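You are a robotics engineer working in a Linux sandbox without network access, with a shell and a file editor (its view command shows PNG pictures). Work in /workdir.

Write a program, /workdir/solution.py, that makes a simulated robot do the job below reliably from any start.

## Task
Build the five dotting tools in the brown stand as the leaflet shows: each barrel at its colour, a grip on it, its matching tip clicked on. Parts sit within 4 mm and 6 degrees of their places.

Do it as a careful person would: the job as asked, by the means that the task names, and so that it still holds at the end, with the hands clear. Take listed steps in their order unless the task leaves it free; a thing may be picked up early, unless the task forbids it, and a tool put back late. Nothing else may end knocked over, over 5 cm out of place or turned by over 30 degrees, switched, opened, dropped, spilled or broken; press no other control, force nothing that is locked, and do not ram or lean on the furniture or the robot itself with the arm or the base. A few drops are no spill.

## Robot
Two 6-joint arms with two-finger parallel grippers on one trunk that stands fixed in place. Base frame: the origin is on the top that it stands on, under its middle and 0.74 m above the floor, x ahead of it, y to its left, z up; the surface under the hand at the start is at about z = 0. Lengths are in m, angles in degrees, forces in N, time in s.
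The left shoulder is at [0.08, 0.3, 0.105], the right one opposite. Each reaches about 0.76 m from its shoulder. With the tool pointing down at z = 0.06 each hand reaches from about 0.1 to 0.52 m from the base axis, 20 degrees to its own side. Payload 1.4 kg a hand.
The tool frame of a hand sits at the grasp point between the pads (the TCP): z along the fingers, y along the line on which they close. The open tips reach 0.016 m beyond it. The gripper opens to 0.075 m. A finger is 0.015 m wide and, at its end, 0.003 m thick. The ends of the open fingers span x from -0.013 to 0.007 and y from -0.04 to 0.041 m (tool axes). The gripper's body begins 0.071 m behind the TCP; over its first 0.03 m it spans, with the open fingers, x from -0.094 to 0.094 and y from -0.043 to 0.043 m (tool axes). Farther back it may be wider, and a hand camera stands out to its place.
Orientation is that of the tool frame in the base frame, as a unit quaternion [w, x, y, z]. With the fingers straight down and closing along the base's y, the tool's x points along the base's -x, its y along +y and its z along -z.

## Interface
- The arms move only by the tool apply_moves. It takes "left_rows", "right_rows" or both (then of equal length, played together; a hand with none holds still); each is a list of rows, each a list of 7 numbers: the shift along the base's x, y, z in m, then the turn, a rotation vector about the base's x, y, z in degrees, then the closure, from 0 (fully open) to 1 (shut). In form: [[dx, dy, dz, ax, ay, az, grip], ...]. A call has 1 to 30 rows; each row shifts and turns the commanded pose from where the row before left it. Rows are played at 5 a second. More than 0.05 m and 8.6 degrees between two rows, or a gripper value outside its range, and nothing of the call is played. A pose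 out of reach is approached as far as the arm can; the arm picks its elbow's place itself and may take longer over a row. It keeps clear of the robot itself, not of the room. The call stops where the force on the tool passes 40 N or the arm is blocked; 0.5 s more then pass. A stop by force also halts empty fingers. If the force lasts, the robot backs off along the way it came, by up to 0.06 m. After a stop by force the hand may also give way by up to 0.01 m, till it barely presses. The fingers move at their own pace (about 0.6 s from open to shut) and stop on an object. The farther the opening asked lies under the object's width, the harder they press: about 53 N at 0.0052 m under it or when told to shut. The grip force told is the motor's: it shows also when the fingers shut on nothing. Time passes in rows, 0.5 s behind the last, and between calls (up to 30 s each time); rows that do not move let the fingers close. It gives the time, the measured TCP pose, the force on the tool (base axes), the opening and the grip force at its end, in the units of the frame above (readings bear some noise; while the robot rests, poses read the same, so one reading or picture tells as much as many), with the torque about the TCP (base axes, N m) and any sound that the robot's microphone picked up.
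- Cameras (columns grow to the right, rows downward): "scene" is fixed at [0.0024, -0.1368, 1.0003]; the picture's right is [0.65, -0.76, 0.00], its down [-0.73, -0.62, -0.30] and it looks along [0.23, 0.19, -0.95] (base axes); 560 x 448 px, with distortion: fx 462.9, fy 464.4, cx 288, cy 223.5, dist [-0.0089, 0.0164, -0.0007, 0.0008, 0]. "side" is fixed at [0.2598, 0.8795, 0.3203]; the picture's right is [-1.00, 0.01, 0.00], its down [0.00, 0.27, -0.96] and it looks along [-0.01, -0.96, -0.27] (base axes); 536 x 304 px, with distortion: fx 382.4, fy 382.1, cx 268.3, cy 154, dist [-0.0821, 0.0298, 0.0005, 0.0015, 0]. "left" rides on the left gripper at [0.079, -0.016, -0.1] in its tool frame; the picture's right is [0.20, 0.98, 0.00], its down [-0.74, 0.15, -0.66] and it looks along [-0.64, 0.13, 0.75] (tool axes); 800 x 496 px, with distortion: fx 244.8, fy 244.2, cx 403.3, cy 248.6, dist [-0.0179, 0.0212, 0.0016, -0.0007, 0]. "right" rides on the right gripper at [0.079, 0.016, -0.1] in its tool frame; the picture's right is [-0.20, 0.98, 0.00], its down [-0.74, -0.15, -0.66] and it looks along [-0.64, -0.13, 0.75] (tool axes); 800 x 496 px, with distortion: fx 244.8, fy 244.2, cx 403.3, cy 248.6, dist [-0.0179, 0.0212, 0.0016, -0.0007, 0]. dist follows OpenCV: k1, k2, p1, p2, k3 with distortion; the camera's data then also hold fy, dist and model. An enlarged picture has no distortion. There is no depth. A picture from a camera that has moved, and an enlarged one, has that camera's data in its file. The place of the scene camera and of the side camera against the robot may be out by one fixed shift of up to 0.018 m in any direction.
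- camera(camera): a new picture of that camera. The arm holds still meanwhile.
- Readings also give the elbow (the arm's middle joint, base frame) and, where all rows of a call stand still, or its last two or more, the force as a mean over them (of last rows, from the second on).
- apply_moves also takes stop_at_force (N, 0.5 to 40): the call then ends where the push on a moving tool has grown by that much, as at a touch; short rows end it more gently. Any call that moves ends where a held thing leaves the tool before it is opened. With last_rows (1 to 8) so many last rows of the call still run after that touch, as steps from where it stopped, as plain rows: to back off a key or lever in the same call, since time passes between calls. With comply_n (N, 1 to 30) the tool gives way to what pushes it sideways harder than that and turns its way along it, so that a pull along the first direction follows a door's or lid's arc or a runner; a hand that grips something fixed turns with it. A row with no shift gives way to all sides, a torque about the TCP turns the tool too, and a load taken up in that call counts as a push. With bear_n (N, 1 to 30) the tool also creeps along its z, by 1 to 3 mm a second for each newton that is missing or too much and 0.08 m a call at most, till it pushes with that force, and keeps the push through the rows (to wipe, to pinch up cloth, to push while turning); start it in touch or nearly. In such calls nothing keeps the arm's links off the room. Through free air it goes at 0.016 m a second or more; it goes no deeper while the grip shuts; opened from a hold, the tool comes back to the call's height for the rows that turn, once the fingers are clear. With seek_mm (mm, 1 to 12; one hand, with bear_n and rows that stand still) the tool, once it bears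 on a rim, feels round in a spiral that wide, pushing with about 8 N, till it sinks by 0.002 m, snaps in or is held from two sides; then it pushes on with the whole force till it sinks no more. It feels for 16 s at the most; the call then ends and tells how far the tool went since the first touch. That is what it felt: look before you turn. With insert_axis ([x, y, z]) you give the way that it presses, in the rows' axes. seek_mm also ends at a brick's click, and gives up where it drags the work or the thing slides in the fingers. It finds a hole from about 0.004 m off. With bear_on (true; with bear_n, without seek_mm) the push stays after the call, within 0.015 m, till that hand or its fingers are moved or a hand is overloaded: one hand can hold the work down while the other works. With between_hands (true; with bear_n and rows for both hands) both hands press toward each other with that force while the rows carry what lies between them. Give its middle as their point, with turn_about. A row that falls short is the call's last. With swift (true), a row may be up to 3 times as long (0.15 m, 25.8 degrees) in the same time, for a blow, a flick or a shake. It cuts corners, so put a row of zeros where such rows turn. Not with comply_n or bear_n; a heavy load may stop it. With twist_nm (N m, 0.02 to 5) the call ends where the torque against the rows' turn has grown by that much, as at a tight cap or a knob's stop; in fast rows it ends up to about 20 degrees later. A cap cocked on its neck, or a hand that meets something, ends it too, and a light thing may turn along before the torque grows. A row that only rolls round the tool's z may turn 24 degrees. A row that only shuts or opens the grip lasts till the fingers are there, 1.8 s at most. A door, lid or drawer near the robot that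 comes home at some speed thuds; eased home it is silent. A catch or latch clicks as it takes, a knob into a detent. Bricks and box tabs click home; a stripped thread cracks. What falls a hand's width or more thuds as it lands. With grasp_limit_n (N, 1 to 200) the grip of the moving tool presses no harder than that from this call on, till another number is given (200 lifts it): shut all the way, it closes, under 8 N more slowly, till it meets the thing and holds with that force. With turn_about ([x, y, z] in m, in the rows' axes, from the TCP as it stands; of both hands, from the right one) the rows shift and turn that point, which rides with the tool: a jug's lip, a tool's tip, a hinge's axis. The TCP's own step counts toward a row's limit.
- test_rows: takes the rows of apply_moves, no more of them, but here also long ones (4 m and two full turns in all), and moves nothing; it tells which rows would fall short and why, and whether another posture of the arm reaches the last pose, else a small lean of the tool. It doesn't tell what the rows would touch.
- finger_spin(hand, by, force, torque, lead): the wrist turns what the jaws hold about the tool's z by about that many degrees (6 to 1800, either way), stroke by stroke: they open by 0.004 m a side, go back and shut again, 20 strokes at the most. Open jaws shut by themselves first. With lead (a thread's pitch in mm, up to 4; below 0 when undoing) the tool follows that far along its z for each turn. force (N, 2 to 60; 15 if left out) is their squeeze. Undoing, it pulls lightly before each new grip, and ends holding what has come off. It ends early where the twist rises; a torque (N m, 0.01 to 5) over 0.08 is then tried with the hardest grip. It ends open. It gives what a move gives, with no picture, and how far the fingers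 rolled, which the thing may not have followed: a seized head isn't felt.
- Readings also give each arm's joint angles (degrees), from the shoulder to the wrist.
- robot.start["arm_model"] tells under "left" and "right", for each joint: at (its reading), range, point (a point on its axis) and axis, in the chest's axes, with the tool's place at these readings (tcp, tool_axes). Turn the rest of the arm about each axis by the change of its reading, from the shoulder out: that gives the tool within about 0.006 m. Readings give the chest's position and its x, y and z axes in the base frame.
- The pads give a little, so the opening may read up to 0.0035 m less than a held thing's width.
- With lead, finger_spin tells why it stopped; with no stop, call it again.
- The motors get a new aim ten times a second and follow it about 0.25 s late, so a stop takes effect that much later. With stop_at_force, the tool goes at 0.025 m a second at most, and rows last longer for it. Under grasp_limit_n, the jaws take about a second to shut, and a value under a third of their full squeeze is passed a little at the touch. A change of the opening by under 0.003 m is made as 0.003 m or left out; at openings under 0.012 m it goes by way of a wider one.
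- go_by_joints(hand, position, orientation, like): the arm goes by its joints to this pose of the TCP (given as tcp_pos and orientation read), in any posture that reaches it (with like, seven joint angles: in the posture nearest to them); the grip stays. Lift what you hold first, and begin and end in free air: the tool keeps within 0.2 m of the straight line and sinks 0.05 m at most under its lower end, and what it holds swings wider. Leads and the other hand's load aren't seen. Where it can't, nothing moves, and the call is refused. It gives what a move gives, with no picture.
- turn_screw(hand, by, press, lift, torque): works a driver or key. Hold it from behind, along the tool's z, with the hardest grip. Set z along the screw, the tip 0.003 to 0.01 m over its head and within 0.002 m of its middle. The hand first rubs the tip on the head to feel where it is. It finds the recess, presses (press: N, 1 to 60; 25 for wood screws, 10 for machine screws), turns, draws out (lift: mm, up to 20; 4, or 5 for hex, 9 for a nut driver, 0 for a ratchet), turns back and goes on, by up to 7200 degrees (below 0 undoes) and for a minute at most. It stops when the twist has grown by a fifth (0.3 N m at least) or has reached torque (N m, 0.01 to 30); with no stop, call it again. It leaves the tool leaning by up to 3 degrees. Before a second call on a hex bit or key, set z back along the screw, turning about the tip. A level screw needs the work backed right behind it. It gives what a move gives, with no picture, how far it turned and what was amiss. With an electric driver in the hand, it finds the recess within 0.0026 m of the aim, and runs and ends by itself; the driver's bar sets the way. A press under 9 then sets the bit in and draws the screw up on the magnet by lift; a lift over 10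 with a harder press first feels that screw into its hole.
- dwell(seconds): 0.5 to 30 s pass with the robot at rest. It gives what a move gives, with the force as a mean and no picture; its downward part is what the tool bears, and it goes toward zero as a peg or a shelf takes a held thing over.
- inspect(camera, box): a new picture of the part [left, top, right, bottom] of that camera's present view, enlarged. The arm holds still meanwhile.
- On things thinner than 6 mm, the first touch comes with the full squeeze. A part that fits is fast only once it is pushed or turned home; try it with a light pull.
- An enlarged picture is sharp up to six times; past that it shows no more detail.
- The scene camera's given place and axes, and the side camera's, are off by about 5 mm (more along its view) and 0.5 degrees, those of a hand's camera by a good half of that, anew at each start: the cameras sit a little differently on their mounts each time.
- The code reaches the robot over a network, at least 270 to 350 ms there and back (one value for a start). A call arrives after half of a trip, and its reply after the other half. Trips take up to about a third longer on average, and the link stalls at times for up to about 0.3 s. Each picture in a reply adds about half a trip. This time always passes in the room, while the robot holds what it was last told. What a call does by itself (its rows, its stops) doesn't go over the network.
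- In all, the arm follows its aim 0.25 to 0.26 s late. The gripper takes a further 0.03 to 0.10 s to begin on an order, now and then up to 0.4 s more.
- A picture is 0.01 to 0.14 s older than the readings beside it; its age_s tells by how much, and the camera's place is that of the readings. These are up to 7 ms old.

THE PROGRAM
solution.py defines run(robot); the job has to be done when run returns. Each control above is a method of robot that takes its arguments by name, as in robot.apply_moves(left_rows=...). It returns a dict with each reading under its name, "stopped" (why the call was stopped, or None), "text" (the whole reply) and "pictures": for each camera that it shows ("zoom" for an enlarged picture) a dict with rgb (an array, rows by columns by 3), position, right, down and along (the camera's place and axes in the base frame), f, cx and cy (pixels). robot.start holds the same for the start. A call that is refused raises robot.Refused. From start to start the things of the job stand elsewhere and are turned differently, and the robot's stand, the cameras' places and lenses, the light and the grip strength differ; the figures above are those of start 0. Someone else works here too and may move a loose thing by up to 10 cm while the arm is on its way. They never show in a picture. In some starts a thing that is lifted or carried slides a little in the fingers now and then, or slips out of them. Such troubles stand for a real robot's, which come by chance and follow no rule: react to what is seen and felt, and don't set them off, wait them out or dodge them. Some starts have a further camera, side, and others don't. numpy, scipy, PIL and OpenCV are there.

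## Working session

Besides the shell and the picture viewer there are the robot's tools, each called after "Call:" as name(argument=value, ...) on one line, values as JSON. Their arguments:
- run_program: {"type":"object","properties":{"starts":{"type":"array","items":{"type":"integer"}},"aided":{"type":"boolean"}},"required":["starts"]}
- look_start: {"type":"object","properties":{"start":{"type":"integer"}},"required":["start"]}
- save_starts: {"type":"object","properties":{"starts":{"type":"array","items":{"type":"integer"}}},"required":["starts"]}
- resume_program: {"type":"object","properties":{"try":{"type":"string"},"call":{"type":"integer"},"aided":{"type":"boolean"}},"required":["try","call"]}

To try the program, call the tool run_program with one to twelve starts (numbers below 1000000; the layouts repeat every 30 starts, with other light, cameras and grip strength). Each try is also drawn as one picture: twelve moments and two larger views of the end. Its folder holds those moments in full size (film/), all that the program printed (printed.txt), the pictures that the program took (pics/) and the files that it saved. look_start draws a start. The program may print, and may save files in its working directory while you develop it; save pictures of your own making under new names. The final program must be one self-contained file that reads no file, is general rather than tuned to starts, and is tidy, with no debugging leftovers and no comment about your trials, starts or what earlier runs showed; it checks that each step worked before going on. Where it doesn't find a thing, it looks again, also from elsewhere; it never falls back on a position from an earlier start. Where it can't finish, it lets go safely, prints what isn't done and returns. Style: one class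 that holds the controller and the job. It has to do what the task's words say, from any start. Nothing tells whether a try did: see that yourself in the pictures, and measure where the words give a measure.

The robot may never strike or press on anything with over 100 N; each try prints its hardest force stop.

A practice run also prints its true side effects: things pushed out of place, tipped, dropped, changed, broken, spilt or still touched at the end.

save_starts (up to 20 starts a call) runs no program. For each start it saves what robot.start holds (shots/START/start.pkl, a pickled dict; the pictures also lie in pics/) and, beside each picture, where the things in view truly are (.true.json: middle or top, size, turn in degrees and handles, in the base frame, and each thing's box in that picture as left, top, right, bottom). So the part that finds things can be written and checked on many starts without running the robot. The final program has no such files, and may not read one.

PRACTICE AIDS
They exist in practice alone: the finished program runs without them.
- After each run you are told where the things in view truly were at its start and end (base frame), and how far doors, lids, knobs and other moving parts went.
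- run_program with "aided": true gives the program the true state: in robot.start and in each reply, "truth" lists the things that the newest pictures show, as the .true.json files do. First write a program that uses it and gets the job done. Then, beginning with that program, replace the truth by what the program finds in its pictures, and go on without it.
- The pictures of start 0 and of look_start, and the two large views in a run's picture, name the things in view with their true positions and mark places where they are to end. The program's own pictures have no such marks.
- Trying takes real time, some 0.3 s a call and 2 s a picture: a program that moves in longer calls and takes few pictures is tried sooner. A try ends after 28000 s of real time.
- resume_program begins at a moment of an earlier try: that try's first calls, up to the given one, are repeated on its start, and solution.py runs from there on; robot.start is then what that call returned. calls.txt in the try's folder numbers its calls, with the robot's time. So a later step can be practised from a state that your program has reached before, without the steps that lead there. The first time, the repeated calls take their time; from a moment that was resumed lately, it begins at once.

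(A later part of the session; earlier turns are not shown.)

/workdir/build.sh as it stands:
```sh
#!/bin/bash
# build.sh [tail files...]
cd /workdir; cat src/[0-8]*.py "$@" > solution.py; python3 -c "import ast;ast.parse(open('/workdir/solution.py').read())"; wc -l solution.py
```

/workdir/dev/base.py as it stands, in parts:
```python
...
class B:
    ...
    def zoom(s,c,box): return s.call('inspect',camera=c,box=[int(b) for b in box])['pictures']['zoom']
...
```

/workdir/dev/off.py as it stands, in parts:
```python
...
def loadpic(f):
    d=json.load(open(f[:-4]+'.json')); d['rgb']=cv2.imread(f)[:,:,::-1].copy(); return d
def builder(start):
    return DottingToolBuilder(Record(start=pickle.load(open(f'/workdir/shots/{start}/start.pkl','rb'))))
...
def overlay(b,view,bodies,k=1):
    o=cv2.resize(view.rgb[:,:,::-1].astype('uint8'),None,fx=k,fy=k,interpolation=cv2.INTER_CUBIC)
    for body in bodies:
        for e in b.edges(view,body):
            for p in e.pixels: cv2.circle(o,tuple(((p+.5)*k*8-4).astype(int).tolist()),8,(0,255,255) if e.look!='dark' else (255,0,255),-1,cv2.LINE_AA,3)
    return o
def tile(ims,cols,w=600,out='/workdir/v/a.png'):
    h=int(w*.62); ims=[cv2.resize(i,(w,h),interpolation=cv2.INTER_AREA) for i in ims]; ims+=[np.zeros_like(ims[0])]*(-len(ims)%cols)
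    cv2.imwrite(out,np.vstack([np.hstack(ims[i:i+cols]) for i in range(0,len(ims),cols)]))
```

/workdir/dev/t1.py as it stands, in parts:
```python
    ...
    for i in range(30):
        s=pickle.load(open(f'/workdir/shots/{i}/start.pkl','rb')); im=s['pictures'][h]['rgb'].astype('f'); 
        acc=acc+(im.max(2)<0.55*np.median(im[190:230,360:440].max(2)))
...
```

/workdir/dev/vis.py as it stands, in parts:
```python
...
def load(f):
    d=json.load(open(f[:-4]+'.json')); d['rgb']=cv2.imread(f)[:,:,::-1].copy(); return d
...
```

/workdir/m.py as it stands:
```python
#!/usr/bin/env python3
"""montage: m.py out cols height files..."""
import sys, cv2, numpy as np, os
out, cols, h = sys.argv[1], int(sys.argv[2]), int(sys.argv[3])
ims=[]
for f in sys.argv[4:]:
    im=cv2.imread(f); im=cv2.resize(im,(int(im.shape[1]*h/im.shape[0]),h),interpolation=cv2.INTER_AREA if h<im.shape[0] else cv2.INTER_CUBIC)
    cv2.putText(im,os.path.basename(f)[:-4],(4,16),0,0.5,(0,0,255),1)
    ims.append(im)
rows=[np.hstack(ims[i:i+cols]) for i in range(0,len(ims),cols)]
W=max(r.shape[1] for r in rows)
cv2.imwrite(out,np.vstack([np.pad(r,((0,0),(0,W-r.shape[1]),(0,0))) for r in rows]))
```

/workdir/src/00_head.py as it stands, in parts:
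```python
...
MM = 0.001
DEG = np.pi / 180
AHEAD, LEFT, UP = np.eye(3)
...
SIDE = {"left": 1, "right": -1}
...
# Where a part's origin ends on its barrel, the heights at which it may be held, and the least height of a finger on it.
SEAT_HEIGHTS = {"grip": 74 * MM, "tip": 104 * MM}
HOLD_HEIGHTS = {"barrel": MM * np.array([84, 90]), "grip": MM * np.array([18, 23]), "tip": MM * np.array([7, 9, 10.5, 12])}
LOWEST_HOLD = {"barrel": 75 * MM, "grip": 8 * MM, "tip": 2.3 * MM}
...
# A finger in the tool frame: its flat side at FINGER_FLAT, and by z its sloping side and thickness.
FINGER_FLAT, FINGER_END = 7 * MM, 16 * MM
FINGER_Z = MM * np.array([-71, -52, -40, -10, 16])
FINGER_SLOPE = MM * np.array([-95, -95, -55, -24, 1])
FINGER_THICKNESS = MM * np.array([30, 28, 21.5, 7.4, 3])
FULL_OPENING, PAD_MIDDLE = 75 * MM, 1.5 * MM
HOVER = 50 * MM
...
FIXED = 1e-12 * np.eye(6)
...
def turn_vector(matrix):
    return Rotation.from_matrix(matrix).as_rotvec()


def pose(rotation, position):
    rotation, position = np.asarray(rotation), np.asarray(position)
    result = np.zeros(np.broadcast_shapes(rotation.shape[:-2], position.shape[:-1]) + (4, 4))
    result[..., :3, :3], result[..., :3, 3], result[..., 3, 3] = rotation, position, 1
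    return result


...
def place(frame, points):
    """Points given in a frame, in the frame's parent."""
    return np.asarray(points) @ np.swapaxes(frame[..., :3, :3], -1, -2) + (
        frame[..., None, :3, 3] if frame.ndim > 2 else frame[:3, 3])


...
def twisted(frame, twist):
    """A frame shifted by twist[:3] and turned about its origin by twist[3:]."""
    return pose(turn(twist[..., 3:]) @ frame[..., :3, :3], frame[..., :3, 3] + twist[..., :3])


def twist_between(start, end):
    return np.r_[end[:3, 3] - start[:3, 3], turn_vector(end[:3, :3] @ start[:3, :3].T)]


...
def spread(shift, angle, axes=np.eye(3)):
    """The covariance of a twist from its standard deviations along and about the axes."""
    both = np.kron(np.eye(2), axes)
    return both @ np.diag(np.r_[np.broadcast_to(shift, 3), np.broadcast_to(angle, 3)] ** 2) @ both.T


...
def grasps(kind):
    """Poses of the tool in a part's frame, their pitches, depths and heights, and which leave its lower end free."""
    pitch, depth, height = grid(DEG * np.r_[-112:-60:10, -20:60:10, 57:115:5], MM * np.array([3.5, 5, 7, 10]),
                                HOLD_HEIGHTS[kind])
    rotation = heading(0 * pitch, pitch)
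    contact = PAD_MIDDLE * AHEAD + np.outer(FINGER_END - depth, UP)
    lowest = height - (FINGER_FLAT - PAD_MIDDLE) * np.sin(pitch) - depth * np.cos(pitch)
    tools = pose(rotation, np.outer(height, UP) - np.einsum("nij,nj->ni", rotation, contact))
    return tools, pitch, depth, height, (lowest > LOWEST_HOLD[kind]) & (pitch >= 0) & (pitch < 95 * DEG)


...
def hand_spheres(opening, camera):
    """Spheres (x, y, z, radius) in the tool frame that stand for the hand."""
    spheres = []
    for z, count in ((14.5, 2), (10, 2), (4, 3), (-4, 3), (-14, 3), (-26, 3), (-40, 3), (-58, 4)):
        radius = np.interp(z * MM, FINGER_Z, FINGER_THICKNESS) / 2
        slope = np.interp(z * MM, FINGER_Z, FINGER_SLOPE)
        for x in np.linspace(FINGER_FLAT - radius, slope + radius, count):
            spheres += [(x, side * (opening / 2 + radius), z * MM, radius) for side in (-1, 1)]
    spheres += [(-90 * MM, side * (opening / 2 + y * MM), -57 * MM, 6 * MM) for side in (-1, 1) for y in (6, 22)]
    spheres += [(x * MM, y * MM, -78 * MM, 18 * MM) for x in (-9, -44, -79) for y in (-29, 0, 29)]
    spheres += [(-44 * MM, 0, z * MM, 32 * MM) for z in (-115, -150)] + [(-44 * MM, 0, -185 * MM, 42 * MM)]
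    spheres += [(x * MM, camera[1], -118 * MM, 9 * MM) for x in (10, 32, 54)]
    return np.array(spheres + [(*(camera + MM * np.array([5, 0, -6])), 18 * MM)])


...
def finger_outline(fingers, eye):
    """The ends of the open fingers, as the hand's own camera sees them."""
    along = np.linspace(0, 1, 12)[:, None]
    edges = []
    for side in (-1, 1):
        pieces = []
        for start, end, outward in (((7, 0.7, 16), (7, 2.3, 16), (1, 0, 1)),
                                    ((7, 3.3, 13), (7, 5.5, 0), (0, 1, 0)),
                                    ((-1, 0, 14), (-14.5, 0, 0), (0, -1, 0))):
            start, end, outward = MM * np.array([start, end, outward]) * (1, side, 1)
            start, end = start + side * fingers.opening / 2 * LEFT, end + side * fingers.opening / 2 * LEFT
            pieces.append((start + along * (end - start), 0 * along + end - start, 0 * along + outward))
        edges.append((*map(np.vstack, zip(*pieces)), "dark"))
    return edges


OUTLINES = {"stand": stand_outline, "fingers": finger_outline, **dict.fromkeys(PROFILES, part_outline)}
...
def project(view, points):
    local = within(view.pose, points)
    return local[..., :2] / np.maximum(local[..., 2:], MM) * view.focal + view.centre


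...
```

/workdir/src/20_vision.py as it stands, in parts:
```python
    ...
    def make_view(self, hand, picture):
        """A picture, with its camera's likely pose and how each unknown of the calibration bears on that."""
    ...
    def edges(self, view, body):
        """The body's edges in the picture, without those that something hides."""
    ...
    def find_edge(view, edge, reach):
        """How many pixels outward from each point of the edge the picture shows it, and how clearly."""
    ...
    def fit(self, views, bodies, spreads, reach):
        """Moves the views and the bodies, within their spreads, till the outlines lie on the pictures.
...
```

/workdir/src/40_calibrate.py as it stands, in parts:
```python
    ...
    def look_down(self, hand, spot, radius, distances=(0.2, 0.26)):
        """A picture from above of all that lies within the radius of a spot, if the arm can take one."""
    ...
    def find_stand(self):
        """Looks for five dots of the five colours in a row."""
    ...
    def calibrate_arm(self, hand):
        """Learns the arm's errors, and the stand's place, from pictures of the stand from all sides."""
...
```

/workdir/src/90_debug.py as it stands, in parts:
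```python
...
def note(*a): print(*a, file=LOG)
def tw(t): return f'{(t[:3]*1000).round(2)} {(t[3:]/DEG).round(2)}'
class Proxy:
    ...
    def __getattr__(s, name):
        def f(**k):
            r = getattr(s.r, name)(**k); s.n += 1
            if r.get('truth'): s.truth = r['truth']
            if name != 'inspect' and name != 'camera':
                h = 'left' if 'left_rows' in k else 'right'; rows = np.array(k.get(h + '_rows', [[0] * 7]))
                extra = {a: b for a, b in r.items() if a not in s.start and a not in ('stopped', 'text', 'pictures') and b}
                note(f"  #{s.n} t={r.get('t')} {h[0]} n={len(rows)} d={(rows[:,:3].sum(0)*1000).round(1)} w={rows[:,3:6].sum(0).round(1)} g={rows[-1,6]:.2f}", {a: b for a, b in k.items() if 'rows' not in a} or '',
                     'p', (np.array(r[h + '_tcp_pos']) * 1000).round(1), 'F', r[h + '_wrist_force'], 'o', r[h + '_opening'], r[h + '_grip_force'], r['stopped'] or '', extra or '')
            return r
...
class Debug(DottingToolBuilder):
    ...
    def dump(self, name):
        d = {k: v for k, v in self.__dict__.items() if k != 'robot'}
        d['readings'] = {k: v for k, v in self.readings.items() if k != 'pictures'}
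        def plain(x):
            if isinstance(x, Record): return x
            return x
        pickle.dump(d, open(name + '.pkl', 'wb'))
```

```bash
cd /workdir/runs/008_start0 && cat notes.txt | cut -c1-200; ../../m.py ../../v/a.png 3 380 fit001.jpg fit002.jpg fit008.jpg $(ls pics/*zoom.png | tail -6)
```

```text
  #1 t=3.4 l n=13 d=[  12.8 -211.4   46.9] w=[-26.4  21.9  77.3] g=0.00  p [410.7  86.9 178. ] F [-1.3, -0.2, -0.4] o 0.075 0.1  {"left joints allow a turn about the tool's z of": [70.0, -20.0]}
stand [312.86  58.52  49.  ] ['purple', 'blue', 'green', 'yellow', 'red']
    fit1 pics [3] ['fingers'] support [[0.57]] [-0.51 -0.63  3.08] [-0.11 -0.09  0.58] 0.0s
  #4 t=8.0 l n=12 d=[-48.3 -20.5 -69.2] w=[ 20.7 -20.4 -79.5] g=0.00  p [362.9  65.  110.6] F [1.2, -0.2, -0.2] o 0.075 0.1  {"left joints allow a turn about the tool's z of": [160.0, -80.0]}
    fit2 pics [5] ['stand'] support [[0.98]] [ 1.81 -0.84  1.66] [ 0.02 -0.74  0.2 ] 0.2s
  #6 t=11.9 l n=11 d=[  4.9 -13.8  38.4] w=[ -9.5 -13.2 -72.5] g=0.00  p [367.7  52.2 147.1] F [1.6, -0.3, 0.3] o 0.075 0.1  {"left joints allow a turn about the tool's z of": [80.0, -160.0]}
    fit3 pics [7] ['stand'] support [[1.0]] [-2.23 -2.76 -0.64] [ 0.15 -0.6   0.06] 0.1s
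  #8 t=14.7 l n=6 d=[-93.1 -33.1 -51.8] w=[-19.7 -11.8  28.3] g=0.00  p [274.   19.5  96.8] F [2.4, -2.3, 0.5] o 0.075 0.0  {"left joints allow a turn about the tool's z of": [130.0, -110.0]}
    fit4 pics [9] ['stand'] support [[0.99]] [ 0.3  -1.2  -0.25] [ 0.7  -0.57 -0.15] 0.1s
  #10 t=17.3 l n=5 d=[-12.4  44.3  45.3] w=[-20.3 -15.7 -10.1] g=0.00  p [261.6  62.8 141.2] F [1.1, -1.5, 2.3] o 0.075 0.0  {"left joints allow a turn about the tool's z of": [120.0, -130.0]}
    fit5 pics [11] ['stand'] support [[0.98]] [-0.4  -0.38  2.11] [ 0.22 -0.3  -0.51] 0.1s
  #12 t=20.6 l n=8 d=[ 37.3  79.8 -16.8] w=[ 4.2  4.3 46.4] g=0.00  p [299.1 142.4 125.7] F [0.4, 0.9, -1.6] o 0.075 0.1  {"left joints allow a turn about the tool's z of": [150.0, -90.0]}
    fit6 pics [13] ['stand'] support [[0.99]] [0.66 0.93 0.11] [-0.08 -0.15 -0.19] 0.1s
  #14 t=23.4 l n=6 d=[-33.7 -20.   25.1] w=[-0.3 29.9 24.3] g=0.00  p [266.1 123.5 150.1] F [-0.7, 1.1, -1.7] o 0.075 0.0  {"left joints allow a turn about the tool's z of": [190.0, -50.0]}
    fit7 pics [15] ['stand'] support [[0.99]] [ 0.52  0.14 -0.15] [0.04 0.11 0.38] 0.1s
stand [312.61  60.57  48.44] [-0.18  0.19 -0.28] [-0.11 -0.13 -0.21 -0.29 -0.03 -1.6 ] [ 1.32 -0.35 -2.32] [-0.06  0.25 -0.25]
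    fit8 pics [16] ['fingers'] support [[0.62]] [-2.94  3.42  1.55] [0.23 0.14 0.16] 0.0s
  #17 t=27.8 r n=11 d=[-58.9 274.8 -23.6] w=[ 0.5 -0.8 -0.3] g=0.00  p [339.1 -23.5 107.6] F [-1.1, -1.6, -0.5] o 0.075 0.1  {"right joints allow a turn about the tool's z of": [70.0, -80.0]}
    fit9 pics [18] ['stand'] support [[0.97]] [-1.74 -2.08  3.68] [ 0.23 -0.47  2.28] 0.1s
  #19 t=31.3 l n=9 d=[ 64.  205.5  70.9] w=[ -0.   -5.2 -15. ] g=0.00  p [329.1 328.7 219.9] F [0.9, -0.3, 0.0] o 0.075 0.0  {"left joints allow a turn about the tool's z of": [120.0, -130.0]}
  #20 t=34.4 r n=11 d=[-74.4 101.9  -4.1] w=[ 10.2 -13.6  71.1] g=0.00  p [263.9  78.3 103. ] F [1.4, 3.6, 0.3] o 0.075 0.2  {"right joints allow a turn about the tool's z of": [130.0, -110.0]}
    fit10 pics [21] ['stand'] support [[0.99]] [ 2.01  1.65 -2.22] [-0.28 -0.07  0.09] 0.1s
  #22 t=37.4 r n=6 d=[ 59.7 -77.8  38.7] w=[ 17.6 -10.7 -29.7] g=0.00  p [324.2   1.1 141.4] F [1.7, 2.2, 1.5] o 0.075 0.1  {"right joints allow a turn about the tool's z of": [110.0, -130.0]}
    fit11 pics [23] ['stand'] support [[1.0]] [-1.76  0.05  0.63] [-0.11 -0.28  0.4 ] 0.1s
  #24 t=40.0 r n=5 d=[-85.8  14.4   4.8] w=[ 20.1 -16.7  11.4] g=0.00  p [238.8  15.6 145.9] F [0.3, 1.6, 0.8] o 0.075 0.0  {"right joints allow a turn about the tool's z of": [110.0, -130.0]}
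    fit12 pics [25] ['stand'] support [[1.0]] [ 0.34 -0.29 -0.15] [-0.22 -0.56  0.18] 0.1s
  #26 t=43.2 r n=8 d=[54.3  0.2 -1.3] w=[ -6.7   6.3 -46.2] g=0.00  p [293.7  15.  145.5] F [0.2, -1.8, -0.5] o 0.075 0.0  {"right joints allow a turn about the tool's z of": [70.0, -170.0]}
    fit13 pics [27] ['stand'] support [[1.0]] [ 0.32 -1.17 -0.95] [-0.31 -0.33  0.01] 0.1s
  #28 t=46.2 r n=7 d=[ 43.   94.8 -59.5] w=[  1.7  31.4 -24.3] g=0.00  p [336.6 111.1  86.2] F [-2.6, -5.6, -1.7] o 0.075 0.1  {"right joints allow a turn about the tool's z of": [40.0, -10.0]}
    fit14 pics [29] ['stand'] support [[0.99]] [ 0.13 -0.09  0.13] [-0.25  0.33 -0.07] 0.1s
stand [313.54  59.31  45.89] [-0.    0.42 -0.07] [ 0.02  0.28 -0.63  0.12 -0.6  -2.8 ] [ 3.26  3.84 -1.15] [ 0.05 -0.11 -0.15]
  #30 t=49.5 r n=8 d=[ -95.4 -163.2   23.1] w=[11.9 35.8 -6.1] g=0.00  p [240.7 -52.9 109. ] F [2.3, 2.5, 1.0] o 0.075 0.0  {"right joints allow a turn about the tool's z of": [50.0, -190.0]}
  #32 t=53.1 r n=10 d=[  98.8 -102.    19.7] w=[  2.9  -0.  -66.5] g=0.00  p [ 338.5 -154.9  128.2] F [2.4, 0.5, 1.4] o 0.075 0.2  {"right joints allow a turn about the tool's z of": [10.0, -230.0]}
  #34 t=56.0 r n=6 d=[-106.7  -63.3  -10.8] w=[ 4.3  3.  34.1] g=0.00  p [ 232.8 -218.6  118.6] F [-1.5, -0.5, -0.4] o 0.075 0.1  {"right joints allow a turn about the tool's z of": [60.0, -190.0]}
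  #36 t=59.7 r n=10 d=[ 116.8 -101.2   16.5] w=[  3.7  -1.8 -67.2] g=0.00  p [ 348.4 -319.1  134.4] F [0.9, -1.0, 0.7] o 0.075 0.0  {"right joints allow a turn about the tool's z of": [10.0, -230.0]}
  #38 t=63.2 r n=10 d=[-102.9  -48.3  -41. ] w=[-0.6  5.2 68.1] g=0.00  p [ 247.7 -367.1   94.5] F [-2.2, 1.7, -0.9] o 0.075 0.0  {"right joints allow a turn about the tool's z of": [100.0, -150.0]}
  #40 t=67.4 l n=13 d=[ -25.2   32.1 -102.6] w=[-33.4  40.7  74. ] g=0.00  p [304.2 360.5 118.7] F [-1.4, -1.2, -0.1] o 0.075 0.1  {"left joints allow a turn about the tool's z of": [180.0, -60.0]}
```

View /workdir/v/a.png

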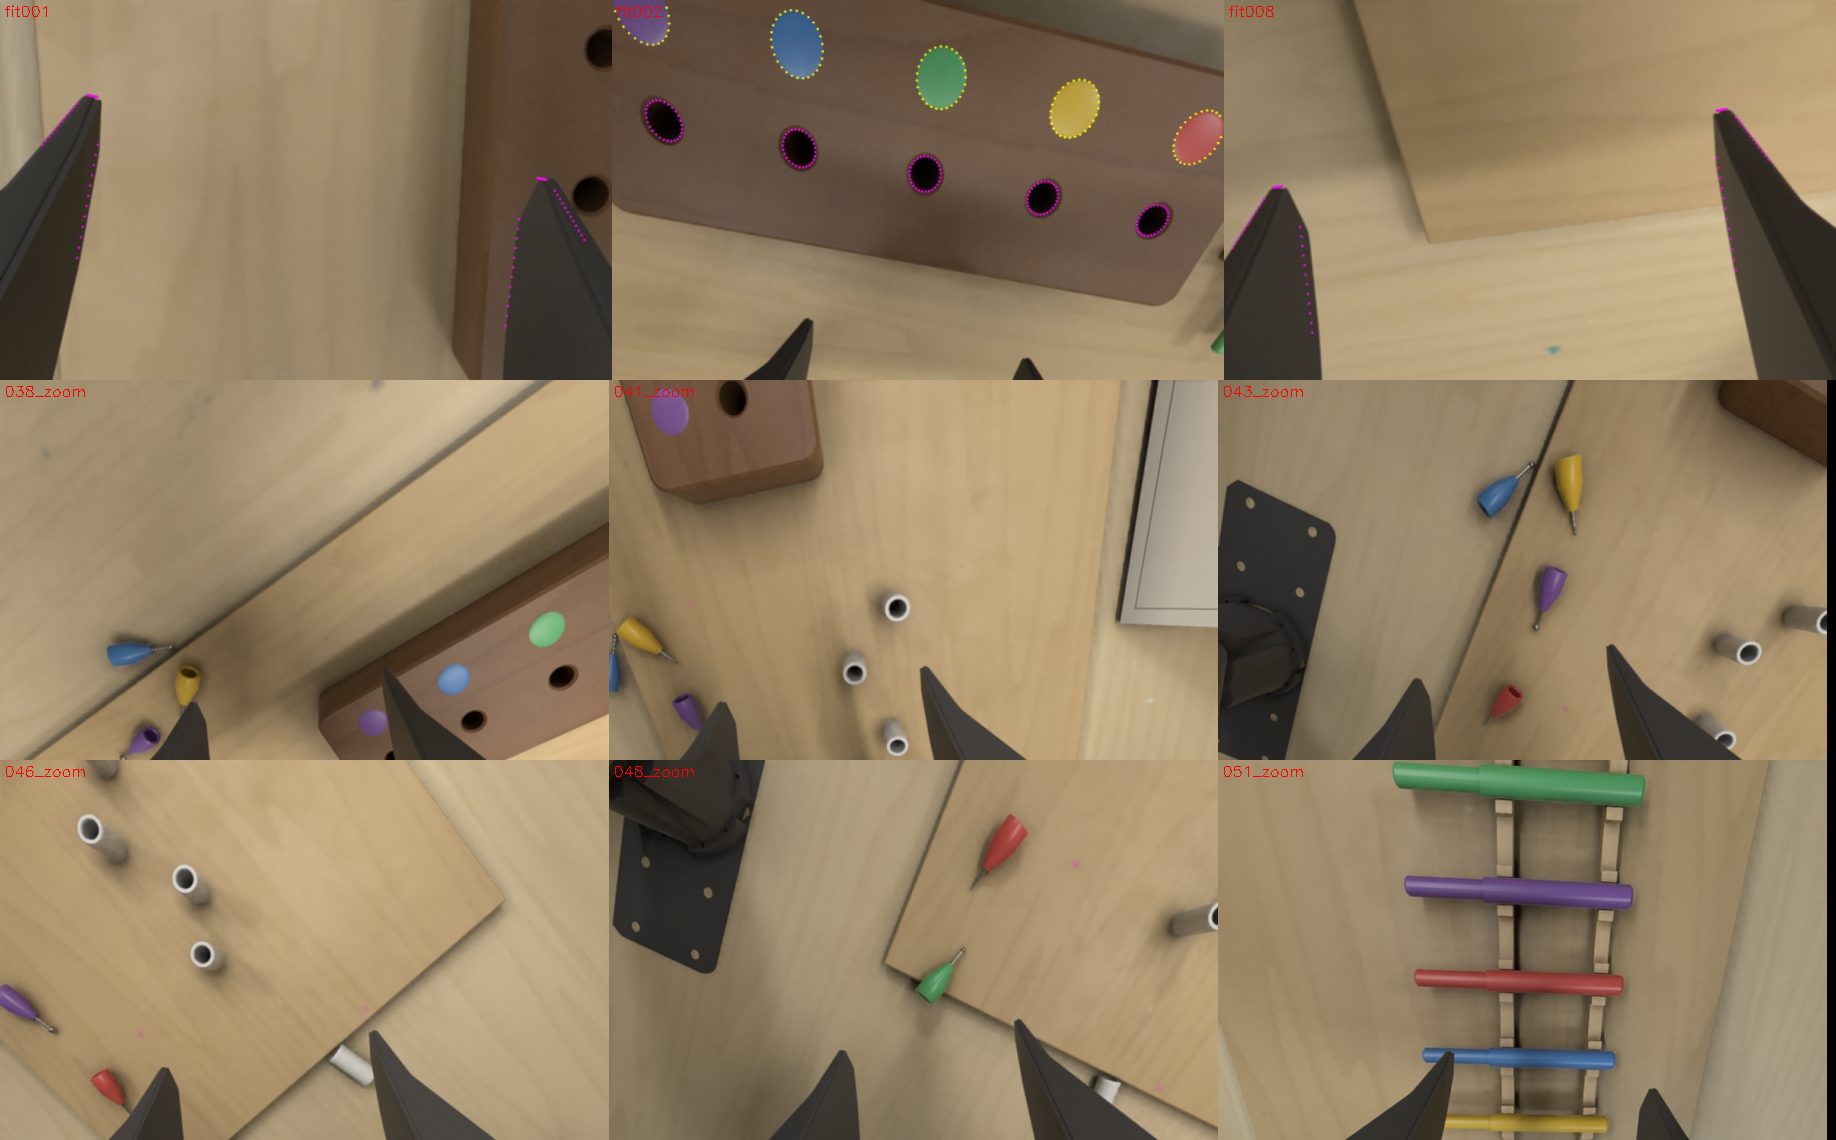

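```bash
cd /workdir/dev && ls ../runs/008_start0/pics/*zoom.png | head -10 | tr '\n' ' '; cat > f1.py <<'E'
from off import *
fs=sorted(glob.glob('../runs/008_start0/pics/*zoom.png'))
ims=[]
for f in (fs[1],fs[8]):
    im=cv2.imread(f); im=(np.clip(im/255.*1.6,0,1)**.6*255).astype('uint8'); ims.append(cv2.resize(im[100:],None,fx=1.6,fy=1.6,interpolation=cv2.INTER_CUBIC))
cv2.imwrite('../v/a.png',np.vstack([i[:600,:1280] for i in ims]))
E
python3 f1.py
```

```text
../runs/008_start0/pics/002_zoom.png ../runs/008_start0/pics/003_zoom.png ../runs/008_start0/pics/006_zoom.png ../runs/008_start0/pics/008_zoom.png ../runs/008_start0/pics/011_zoom.png ../runs/008_start0/pics/013_zoom.png ../runs/008_start0/pics/016_zoom.png ../runs/008_start0/pics/018_zoom.png ../runs/008_start0/pics/019_zoom.png ../runs/008_start0/pics/022_zoom.png 
```

View /workdir/v/a.png

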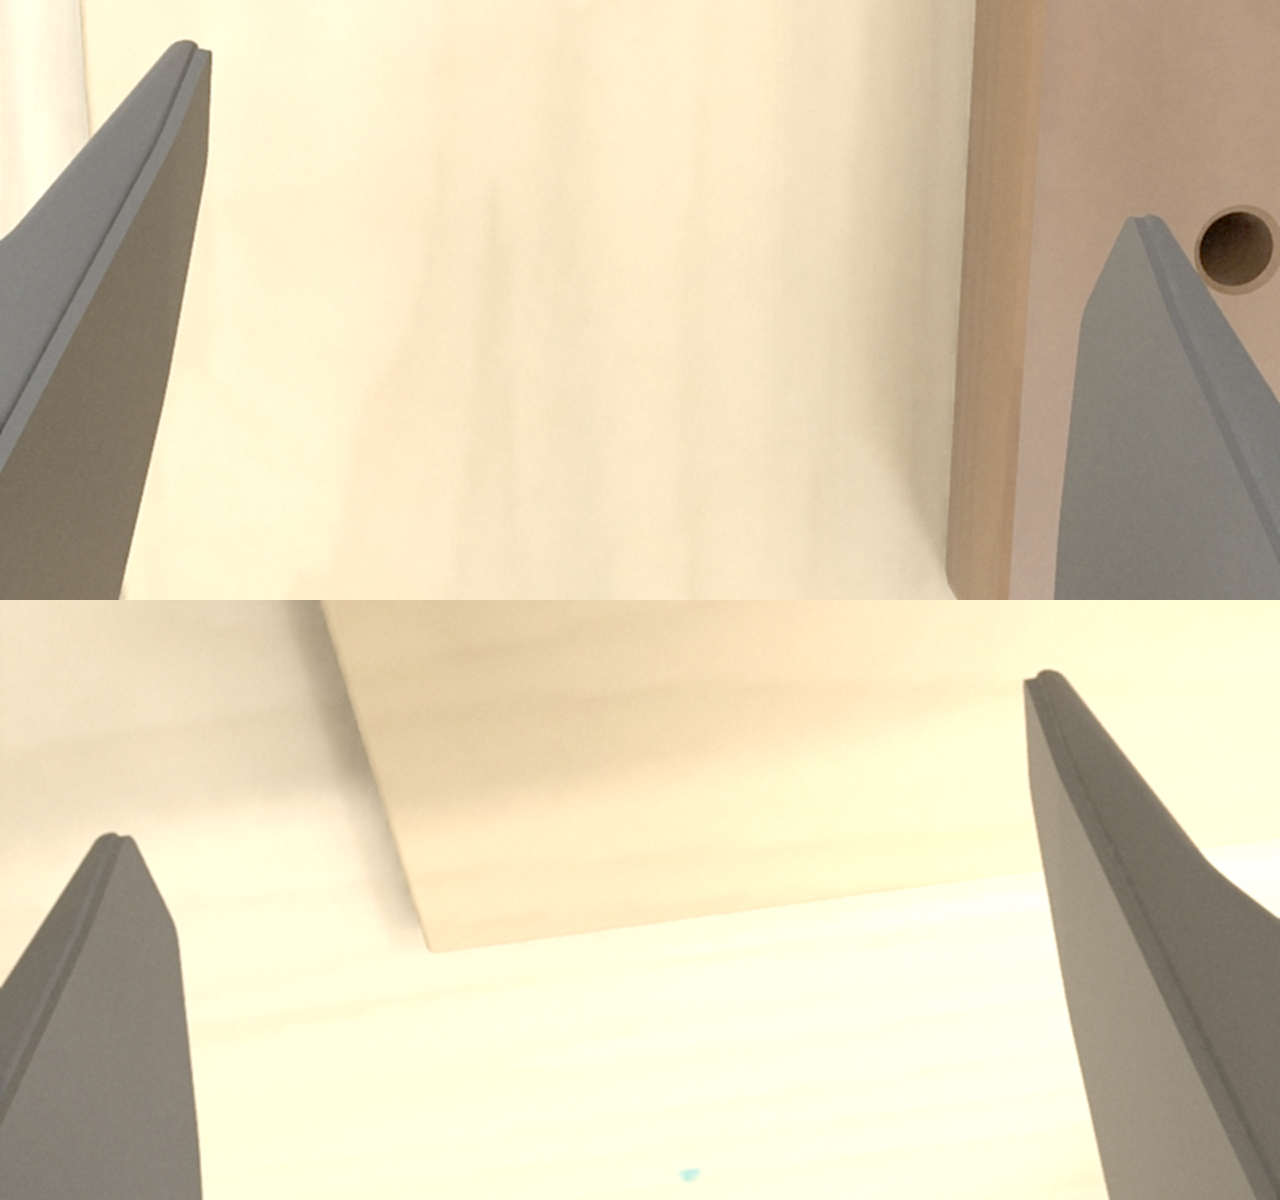

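```bash
cd /workdir/dev && cat > f2.py <<'E'
from off import *
from scipy.optimize import least_squares
from scipy.sparse import lil_matrix
st=pickle.load(open('../runs/008_start0/state.pkl','rb'))
M={h:st['arms'][h].read_mount for h in SIDE}
for h in SIDE: print(M[h][:3,3]*1000)
fs=sorted(glob.glob('../runs/008_start0/pics/*zoom.png'))
pics=[('left',loadpic(fs[1]),1),('right',loadpic(fs[8]),1)]
for i in range(30):
    s=pickle.load(open(f'/workdir/shots/{i}/start.pkl','rb'))
    pics+=[(h,s['pictures'][h],0) for h in SIDE]
b=builder(0)
z=np.array([6.5,15,0,14.5,-15,6.5,3.3,6,15.5])
def segs(z):
    x0,z0,x1,z1,x2,xo,ya,yb,ze=z
    P=lambda *a:np.array(a,float)
    A,B,C=P(x0,0,z0),P(x1,0,z1),P(x2,0,0)
    return [(A+.15*(B-A),A+.85*(B-A),(0,-1,0)),(B+.1*(C-B),C,(0,-1,0)),((xo,ya,12),(xo,yb,0),(0,1,0)),((x0,.6,ze),(x0,2.2,ze),(1,0,1))]
def outline(fingers,eye):
    along=np.linspace(0,1,12)[:,None]; edges=[]
    for side in (-1,1):
        pieces=[]
        for start,end,outward in segs(z):
            start, end, outward = MM * np.array([start, end, outward]) * (1, side, 1)
            start, end = start + side * fingers.opening / 2 * LEFT, end + side * fingers.opening / 2 * LEFT
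            pieces.append((start + along * (end - start), 0 * along + end - start, 0 * along + outward))
        edges.append((*map(np.vstack, zip(*pieces)), "dark"))
    return edges
OUTLINES['fingers']=outline
V=[]
for h,p,zm in pics:
    v=b.make_view(h,p); v.pose=M[h].copy(); v.zm=zm; V.append(v)
F=Record(kind='fingers',pose=np.eye(4),opening=.075)
for v in V:
    v.spread=spread(2.5*MM,.1*DEG); b.fit([v],[F],[FIXED],7*MM)
for it in range(5):
    obs=[]
    for v in V:
        E=b.edges(v,F); o=[]
        for e in E:
            m,t=b.find_edge(v,e,max(2.5,(1.2 if it<2 else .6)*MM*e.scale)); o.append((e.pixels+m[:,None]*e.normals,e.normals,t/e.scale/MM*(4 if v.zm else 1)))
        obs.append([np.concatenate(x) for x in zip(*o)])
    def res(x):
        global z
        z=x[:9]; pts=np.vstack([e[0] for e in outline(F,None)]); out=[]
        for k,(v,(q,n,w)) in enumerate(zip(V,obs)):
            t=x[9+6*k:15+6*k]; v.pose=twisted(M[v.hand],t*np.r_[[MM]*3,[DEG]*3])
            out+= [((project(v,pts)-q)*n).sum(1)*w/.3, t/np.r_[[2.5]*3,[.3]*3]]
        return np.concatenate(out)
    x=np.r_[z,np.concatenate([twist_between(M[v.hand],v.pose)/np.r_[[MM]*3,[DEG]*3] for v in V])]
    S=lil_matrix((102*len(V),len(x))); S[:,:9]=1
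    for k in range(len(V)): S[102*k:102*k+102,9+6*k:15+6*k]=1
    r=least_squares(res,x,jac_sparsity=S,loss='soft_l1',max_nfev=25); e=res(r.x).reshape(len(V),-1)
    T=r.x[9:].reshape(-1,6)
    print(z,'rms',e[:2,:96].std(1)*.3/4,e[2:,:96].std()*.3)
for k in (0,1): print(T[k],T[2+k],T[2+k::2].mean(0),T[2+k::2].std(0))
print(np.round([s[:2] for s in segs(z)],1).tolist())
tile([overlay(b,v,[F]) for v in V[:2]],2,800)
E
python3 f2.py
```

```text
[  78.65  -16.6  -100.53]
[  78.03   16.64 -100.29]
[  2.58  15.1   -5.17  15.23 -19.31   6.11   3.04   5.16  20.24] rms [0.1  0.12] 0.09787355863884012
[  3.17  15.01  -5.06  14.94 -18.03   6.49   2.71   4.85  18.17] rms [0.09 0.1 ] 0.11992058793265119
[  4.55  15.42  -5.06  15.41 -18.62   6.37   2.85   4.99  16.53] rms [0.08 0.11] 0.1549512763612819
[  2.84  15.46  -5.08  15.56 -18.86   6.11   3.07   5.19  19.79] rms [0.09 0.11] 0.09299688630842116
[  3.95  15.08  -5.06  15.07 -18.21   6.44   2.75   4.9   17.08] rms [0.07 0.08] 0.12720501863849137
[-0.26  0.62 -1.67  0.42  0.01 -0.23] [-0.18 -0.22 -1.37  0.16 -0.05 -0.54] [ 0.42  0.13 -0.63  0.15  0.01 -0.39] [1.85 1.72 2.41 0.14 0.08 0.18]
[ 1.89  2.66 -2.58 -0.52  0.11 -0.18] [ 2.01  4.32 -1.73 -0.11 -0.1   0.21] [-0.63  0.67  0.12 -0.07 -0.01  0.25] [2.36 1.72 3.54 0.11 0.09 0.18]
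[[[2.6, 0.0, 15.1], [-3.7, 0.0, 15.1]], [[-6.4, 0.0, 13.6], [-18.2, 0.0, 0.0]], [[6.4, 2.8, 12.0], [6.4, 4.9, 0.0]], [[3.9, 0.6, 17.1], [3.9, 2.2, 17.1]]]
```

View /workdir/v/a.png

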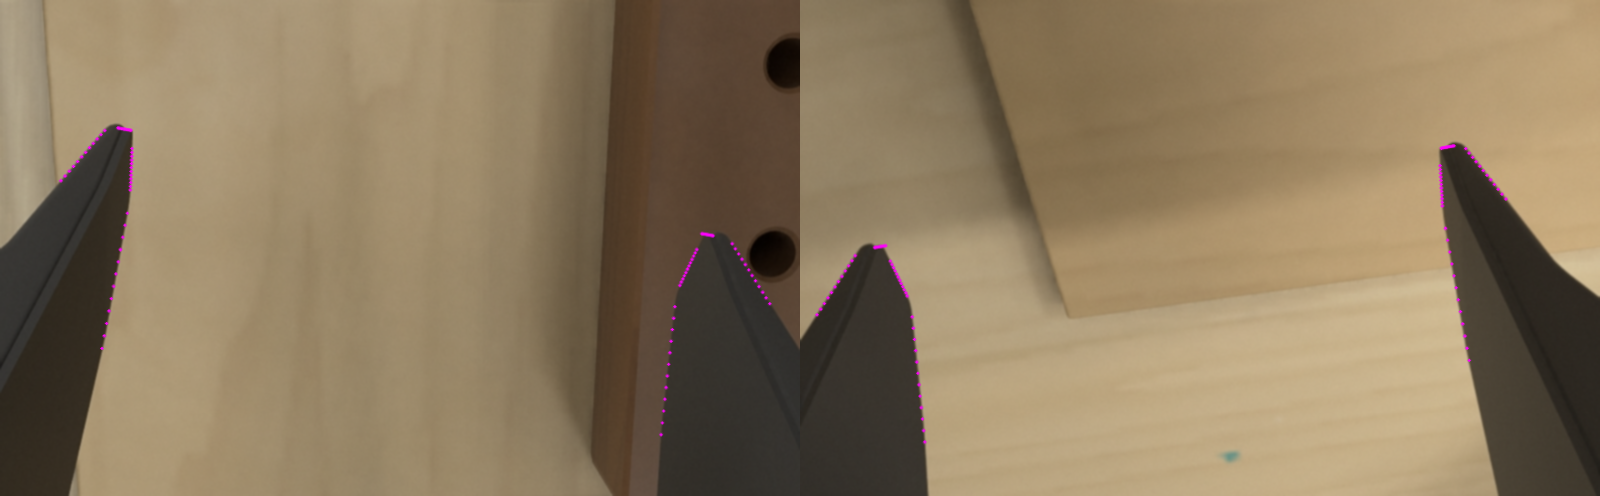

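```bash
cd /workdir && python3 - <<'E'
p='src/00_head.py'; s=open(p).read()
a=s.index('        for start, end, outward in (((7'); b=s.index('            start, end, outward = MM')
s=s[:a]+'''        for start, end, outward in (((5.5, 0.5, 15.2), (5.5, 2.3, 15.2), (1, 0, 1)),
                                    ((3.5, 0, 15.2), (-3.7, 0, 15.2), (0, -1, 0)),
                                    ((-6.4, 0, 13.7), (-18.5, 0, 0), (0, -1, 0)),
                                    ((6.3, 2.9, 12), (6.3, 5, 0), (0, 1, 0))):
'''+s[b:]
s=s.replace('FINGER_FLAT, FINGER_END = 7 * MM, 16 * MM','FINGER_FLAT, FINGER_END = 6.5 * MM, 15.6 * MM')
s=s.replace('[-71, -52, -40, -10, 16]','[-71, -52, -40, -10, 15.6]').replace('[-95, -95, -55, -24, 1]','[-95, -95, -56, -28, -5]')
s=s.replace('FULL_OPENING, PAD_MIDDLE = 75 * MM, 1.5 * MM','FULL_OPENING, FINGER_GAP = 75 * MM, 6 * MM')
s=s.replace('''    contact = PAD_MIDDLE * AHEAD + np.outer(FINGER_END - depth, UP)
    lowest = height - (FINGER_FLAT - PAD_MIDDLE) * np.sin(pitch) - depth * np.cos(pitch)
    tools = pose(rotation, np.outer(height, UP) - np.einsum("nij,nj->ni", rotation, contact))
''','''    lowest = height - FINGER_FLAT * np.sin(pitch) - depth * np.cos(pitch)
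    tools = pose(rotation, np.outer(height, UP) - rotation[:, :, 2] * (FINGER_END - depth)[:, None])
''')
s=s.replace('((14.5, 2), (10, 2), (4, 3)','((14, 3), (10, 3), (4, 3)')
s=s.replace('"tip": MM * np.array([7, 9, 10.5, 12])}','"tip": MM * np.array([7, 9.5, 10.5, 12])}\nHOLD_WIDTHS = {"barrel": 8.5 * MM, "grip": 14 * MM, "tip": 14 * MM}')
s=s.replace('''SEAT_HEIGHTS = {"grip": 74 * MM, "tip": 104 * MM}''','''SEAT_HEIGHTS = {"barrel": 0, "grip": 74 * MM, "tip": 104 * MM}''')
open(p,'w').write(s)
p='src/90_debug.py'; s=open(p).read()
s=s.replace("and a not in ('stopped', 'text', 'pictures')","and a not in ('stopped', 'text', 'pictures') and 'joints allow' not in a")
open(p,'w').write(s)
E
cat > dev/r1.py <<'E'
def run(robot):
    b = Debug(Proxy(robot))
    try:
        b.find_stand(); note('stand', b.stand.pose[:3,3]*1000, list(b.stand.holes))
        for h in b.arms:
            b.calibrate_arm(h); note('stand', b.stand.pose[:3,3]*1000, turn_vector(b.stand.pose[:3,:3])/DEG, b.arms[h].errors[:6]/DEG, tw(b.arms[h].errors[18:]))
        views=[]
        for h,x,y in (('right',-.1,-.1),('right',.07,-.19),('right',-.1,-.25),('right',.07,-.35),('right',-.1,-.4),('left',0,.265)):
            v=b.look_down(h, place(b.stand.pose,[x,y,-.04]), 0.1)
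            if v: v.rgb=v.rgb.astype('float16'); v.light=v.chroma=None; views.append(v)
        b.views=views; b.dump('state')
    except Exception: note(traceback.format_exc()); print(traceback.format_exc())
E
./build.sh src/90_debug.py dev/r1.py
cd dev; cat > t5.py <<'E'
from off import *
for i in range(30):
    s=pickle.load(open(f'/workdir/shots/{i}/start.pkl','rb')); im=s['pictures']['right']['rgb'][:165,266:600].reshape(-1,3)
    print(i,np.median(im,0).astype(int),end='; ')
E
python3 t5.py
```

```text
953 solution.py
0 [159 137 103]; 1 [175 149 111]; 2 [175 153 117]; 3 [171 152 120]; 4 [152 134 101]; 5 [208 180 135]; 6 [135 116  86]; 7 [181 161 128]; 8 [162 143 115]; 9 [158 137 105]; 10 [172 149 115]; 11 [193 165 128]; 12 [183 156 106]; 13 [186 165 129]; 14 [183 152 115]; 15 [189 160 114]; 16 [199 173 131]; 17 [179 163 130]; 18 [177 152 114]; 19 [209 198 168]; 20 [164 149 118]; 21 [162 140 107]; 22 [160 137 101]; 23 [168 143 109]; 24 [189 161 127]; 25 [177 148 104]; 26 [205 179 138]; 27 [178 155 119]; 28 [184 157 119]; 29 [166 147 115]; 
```

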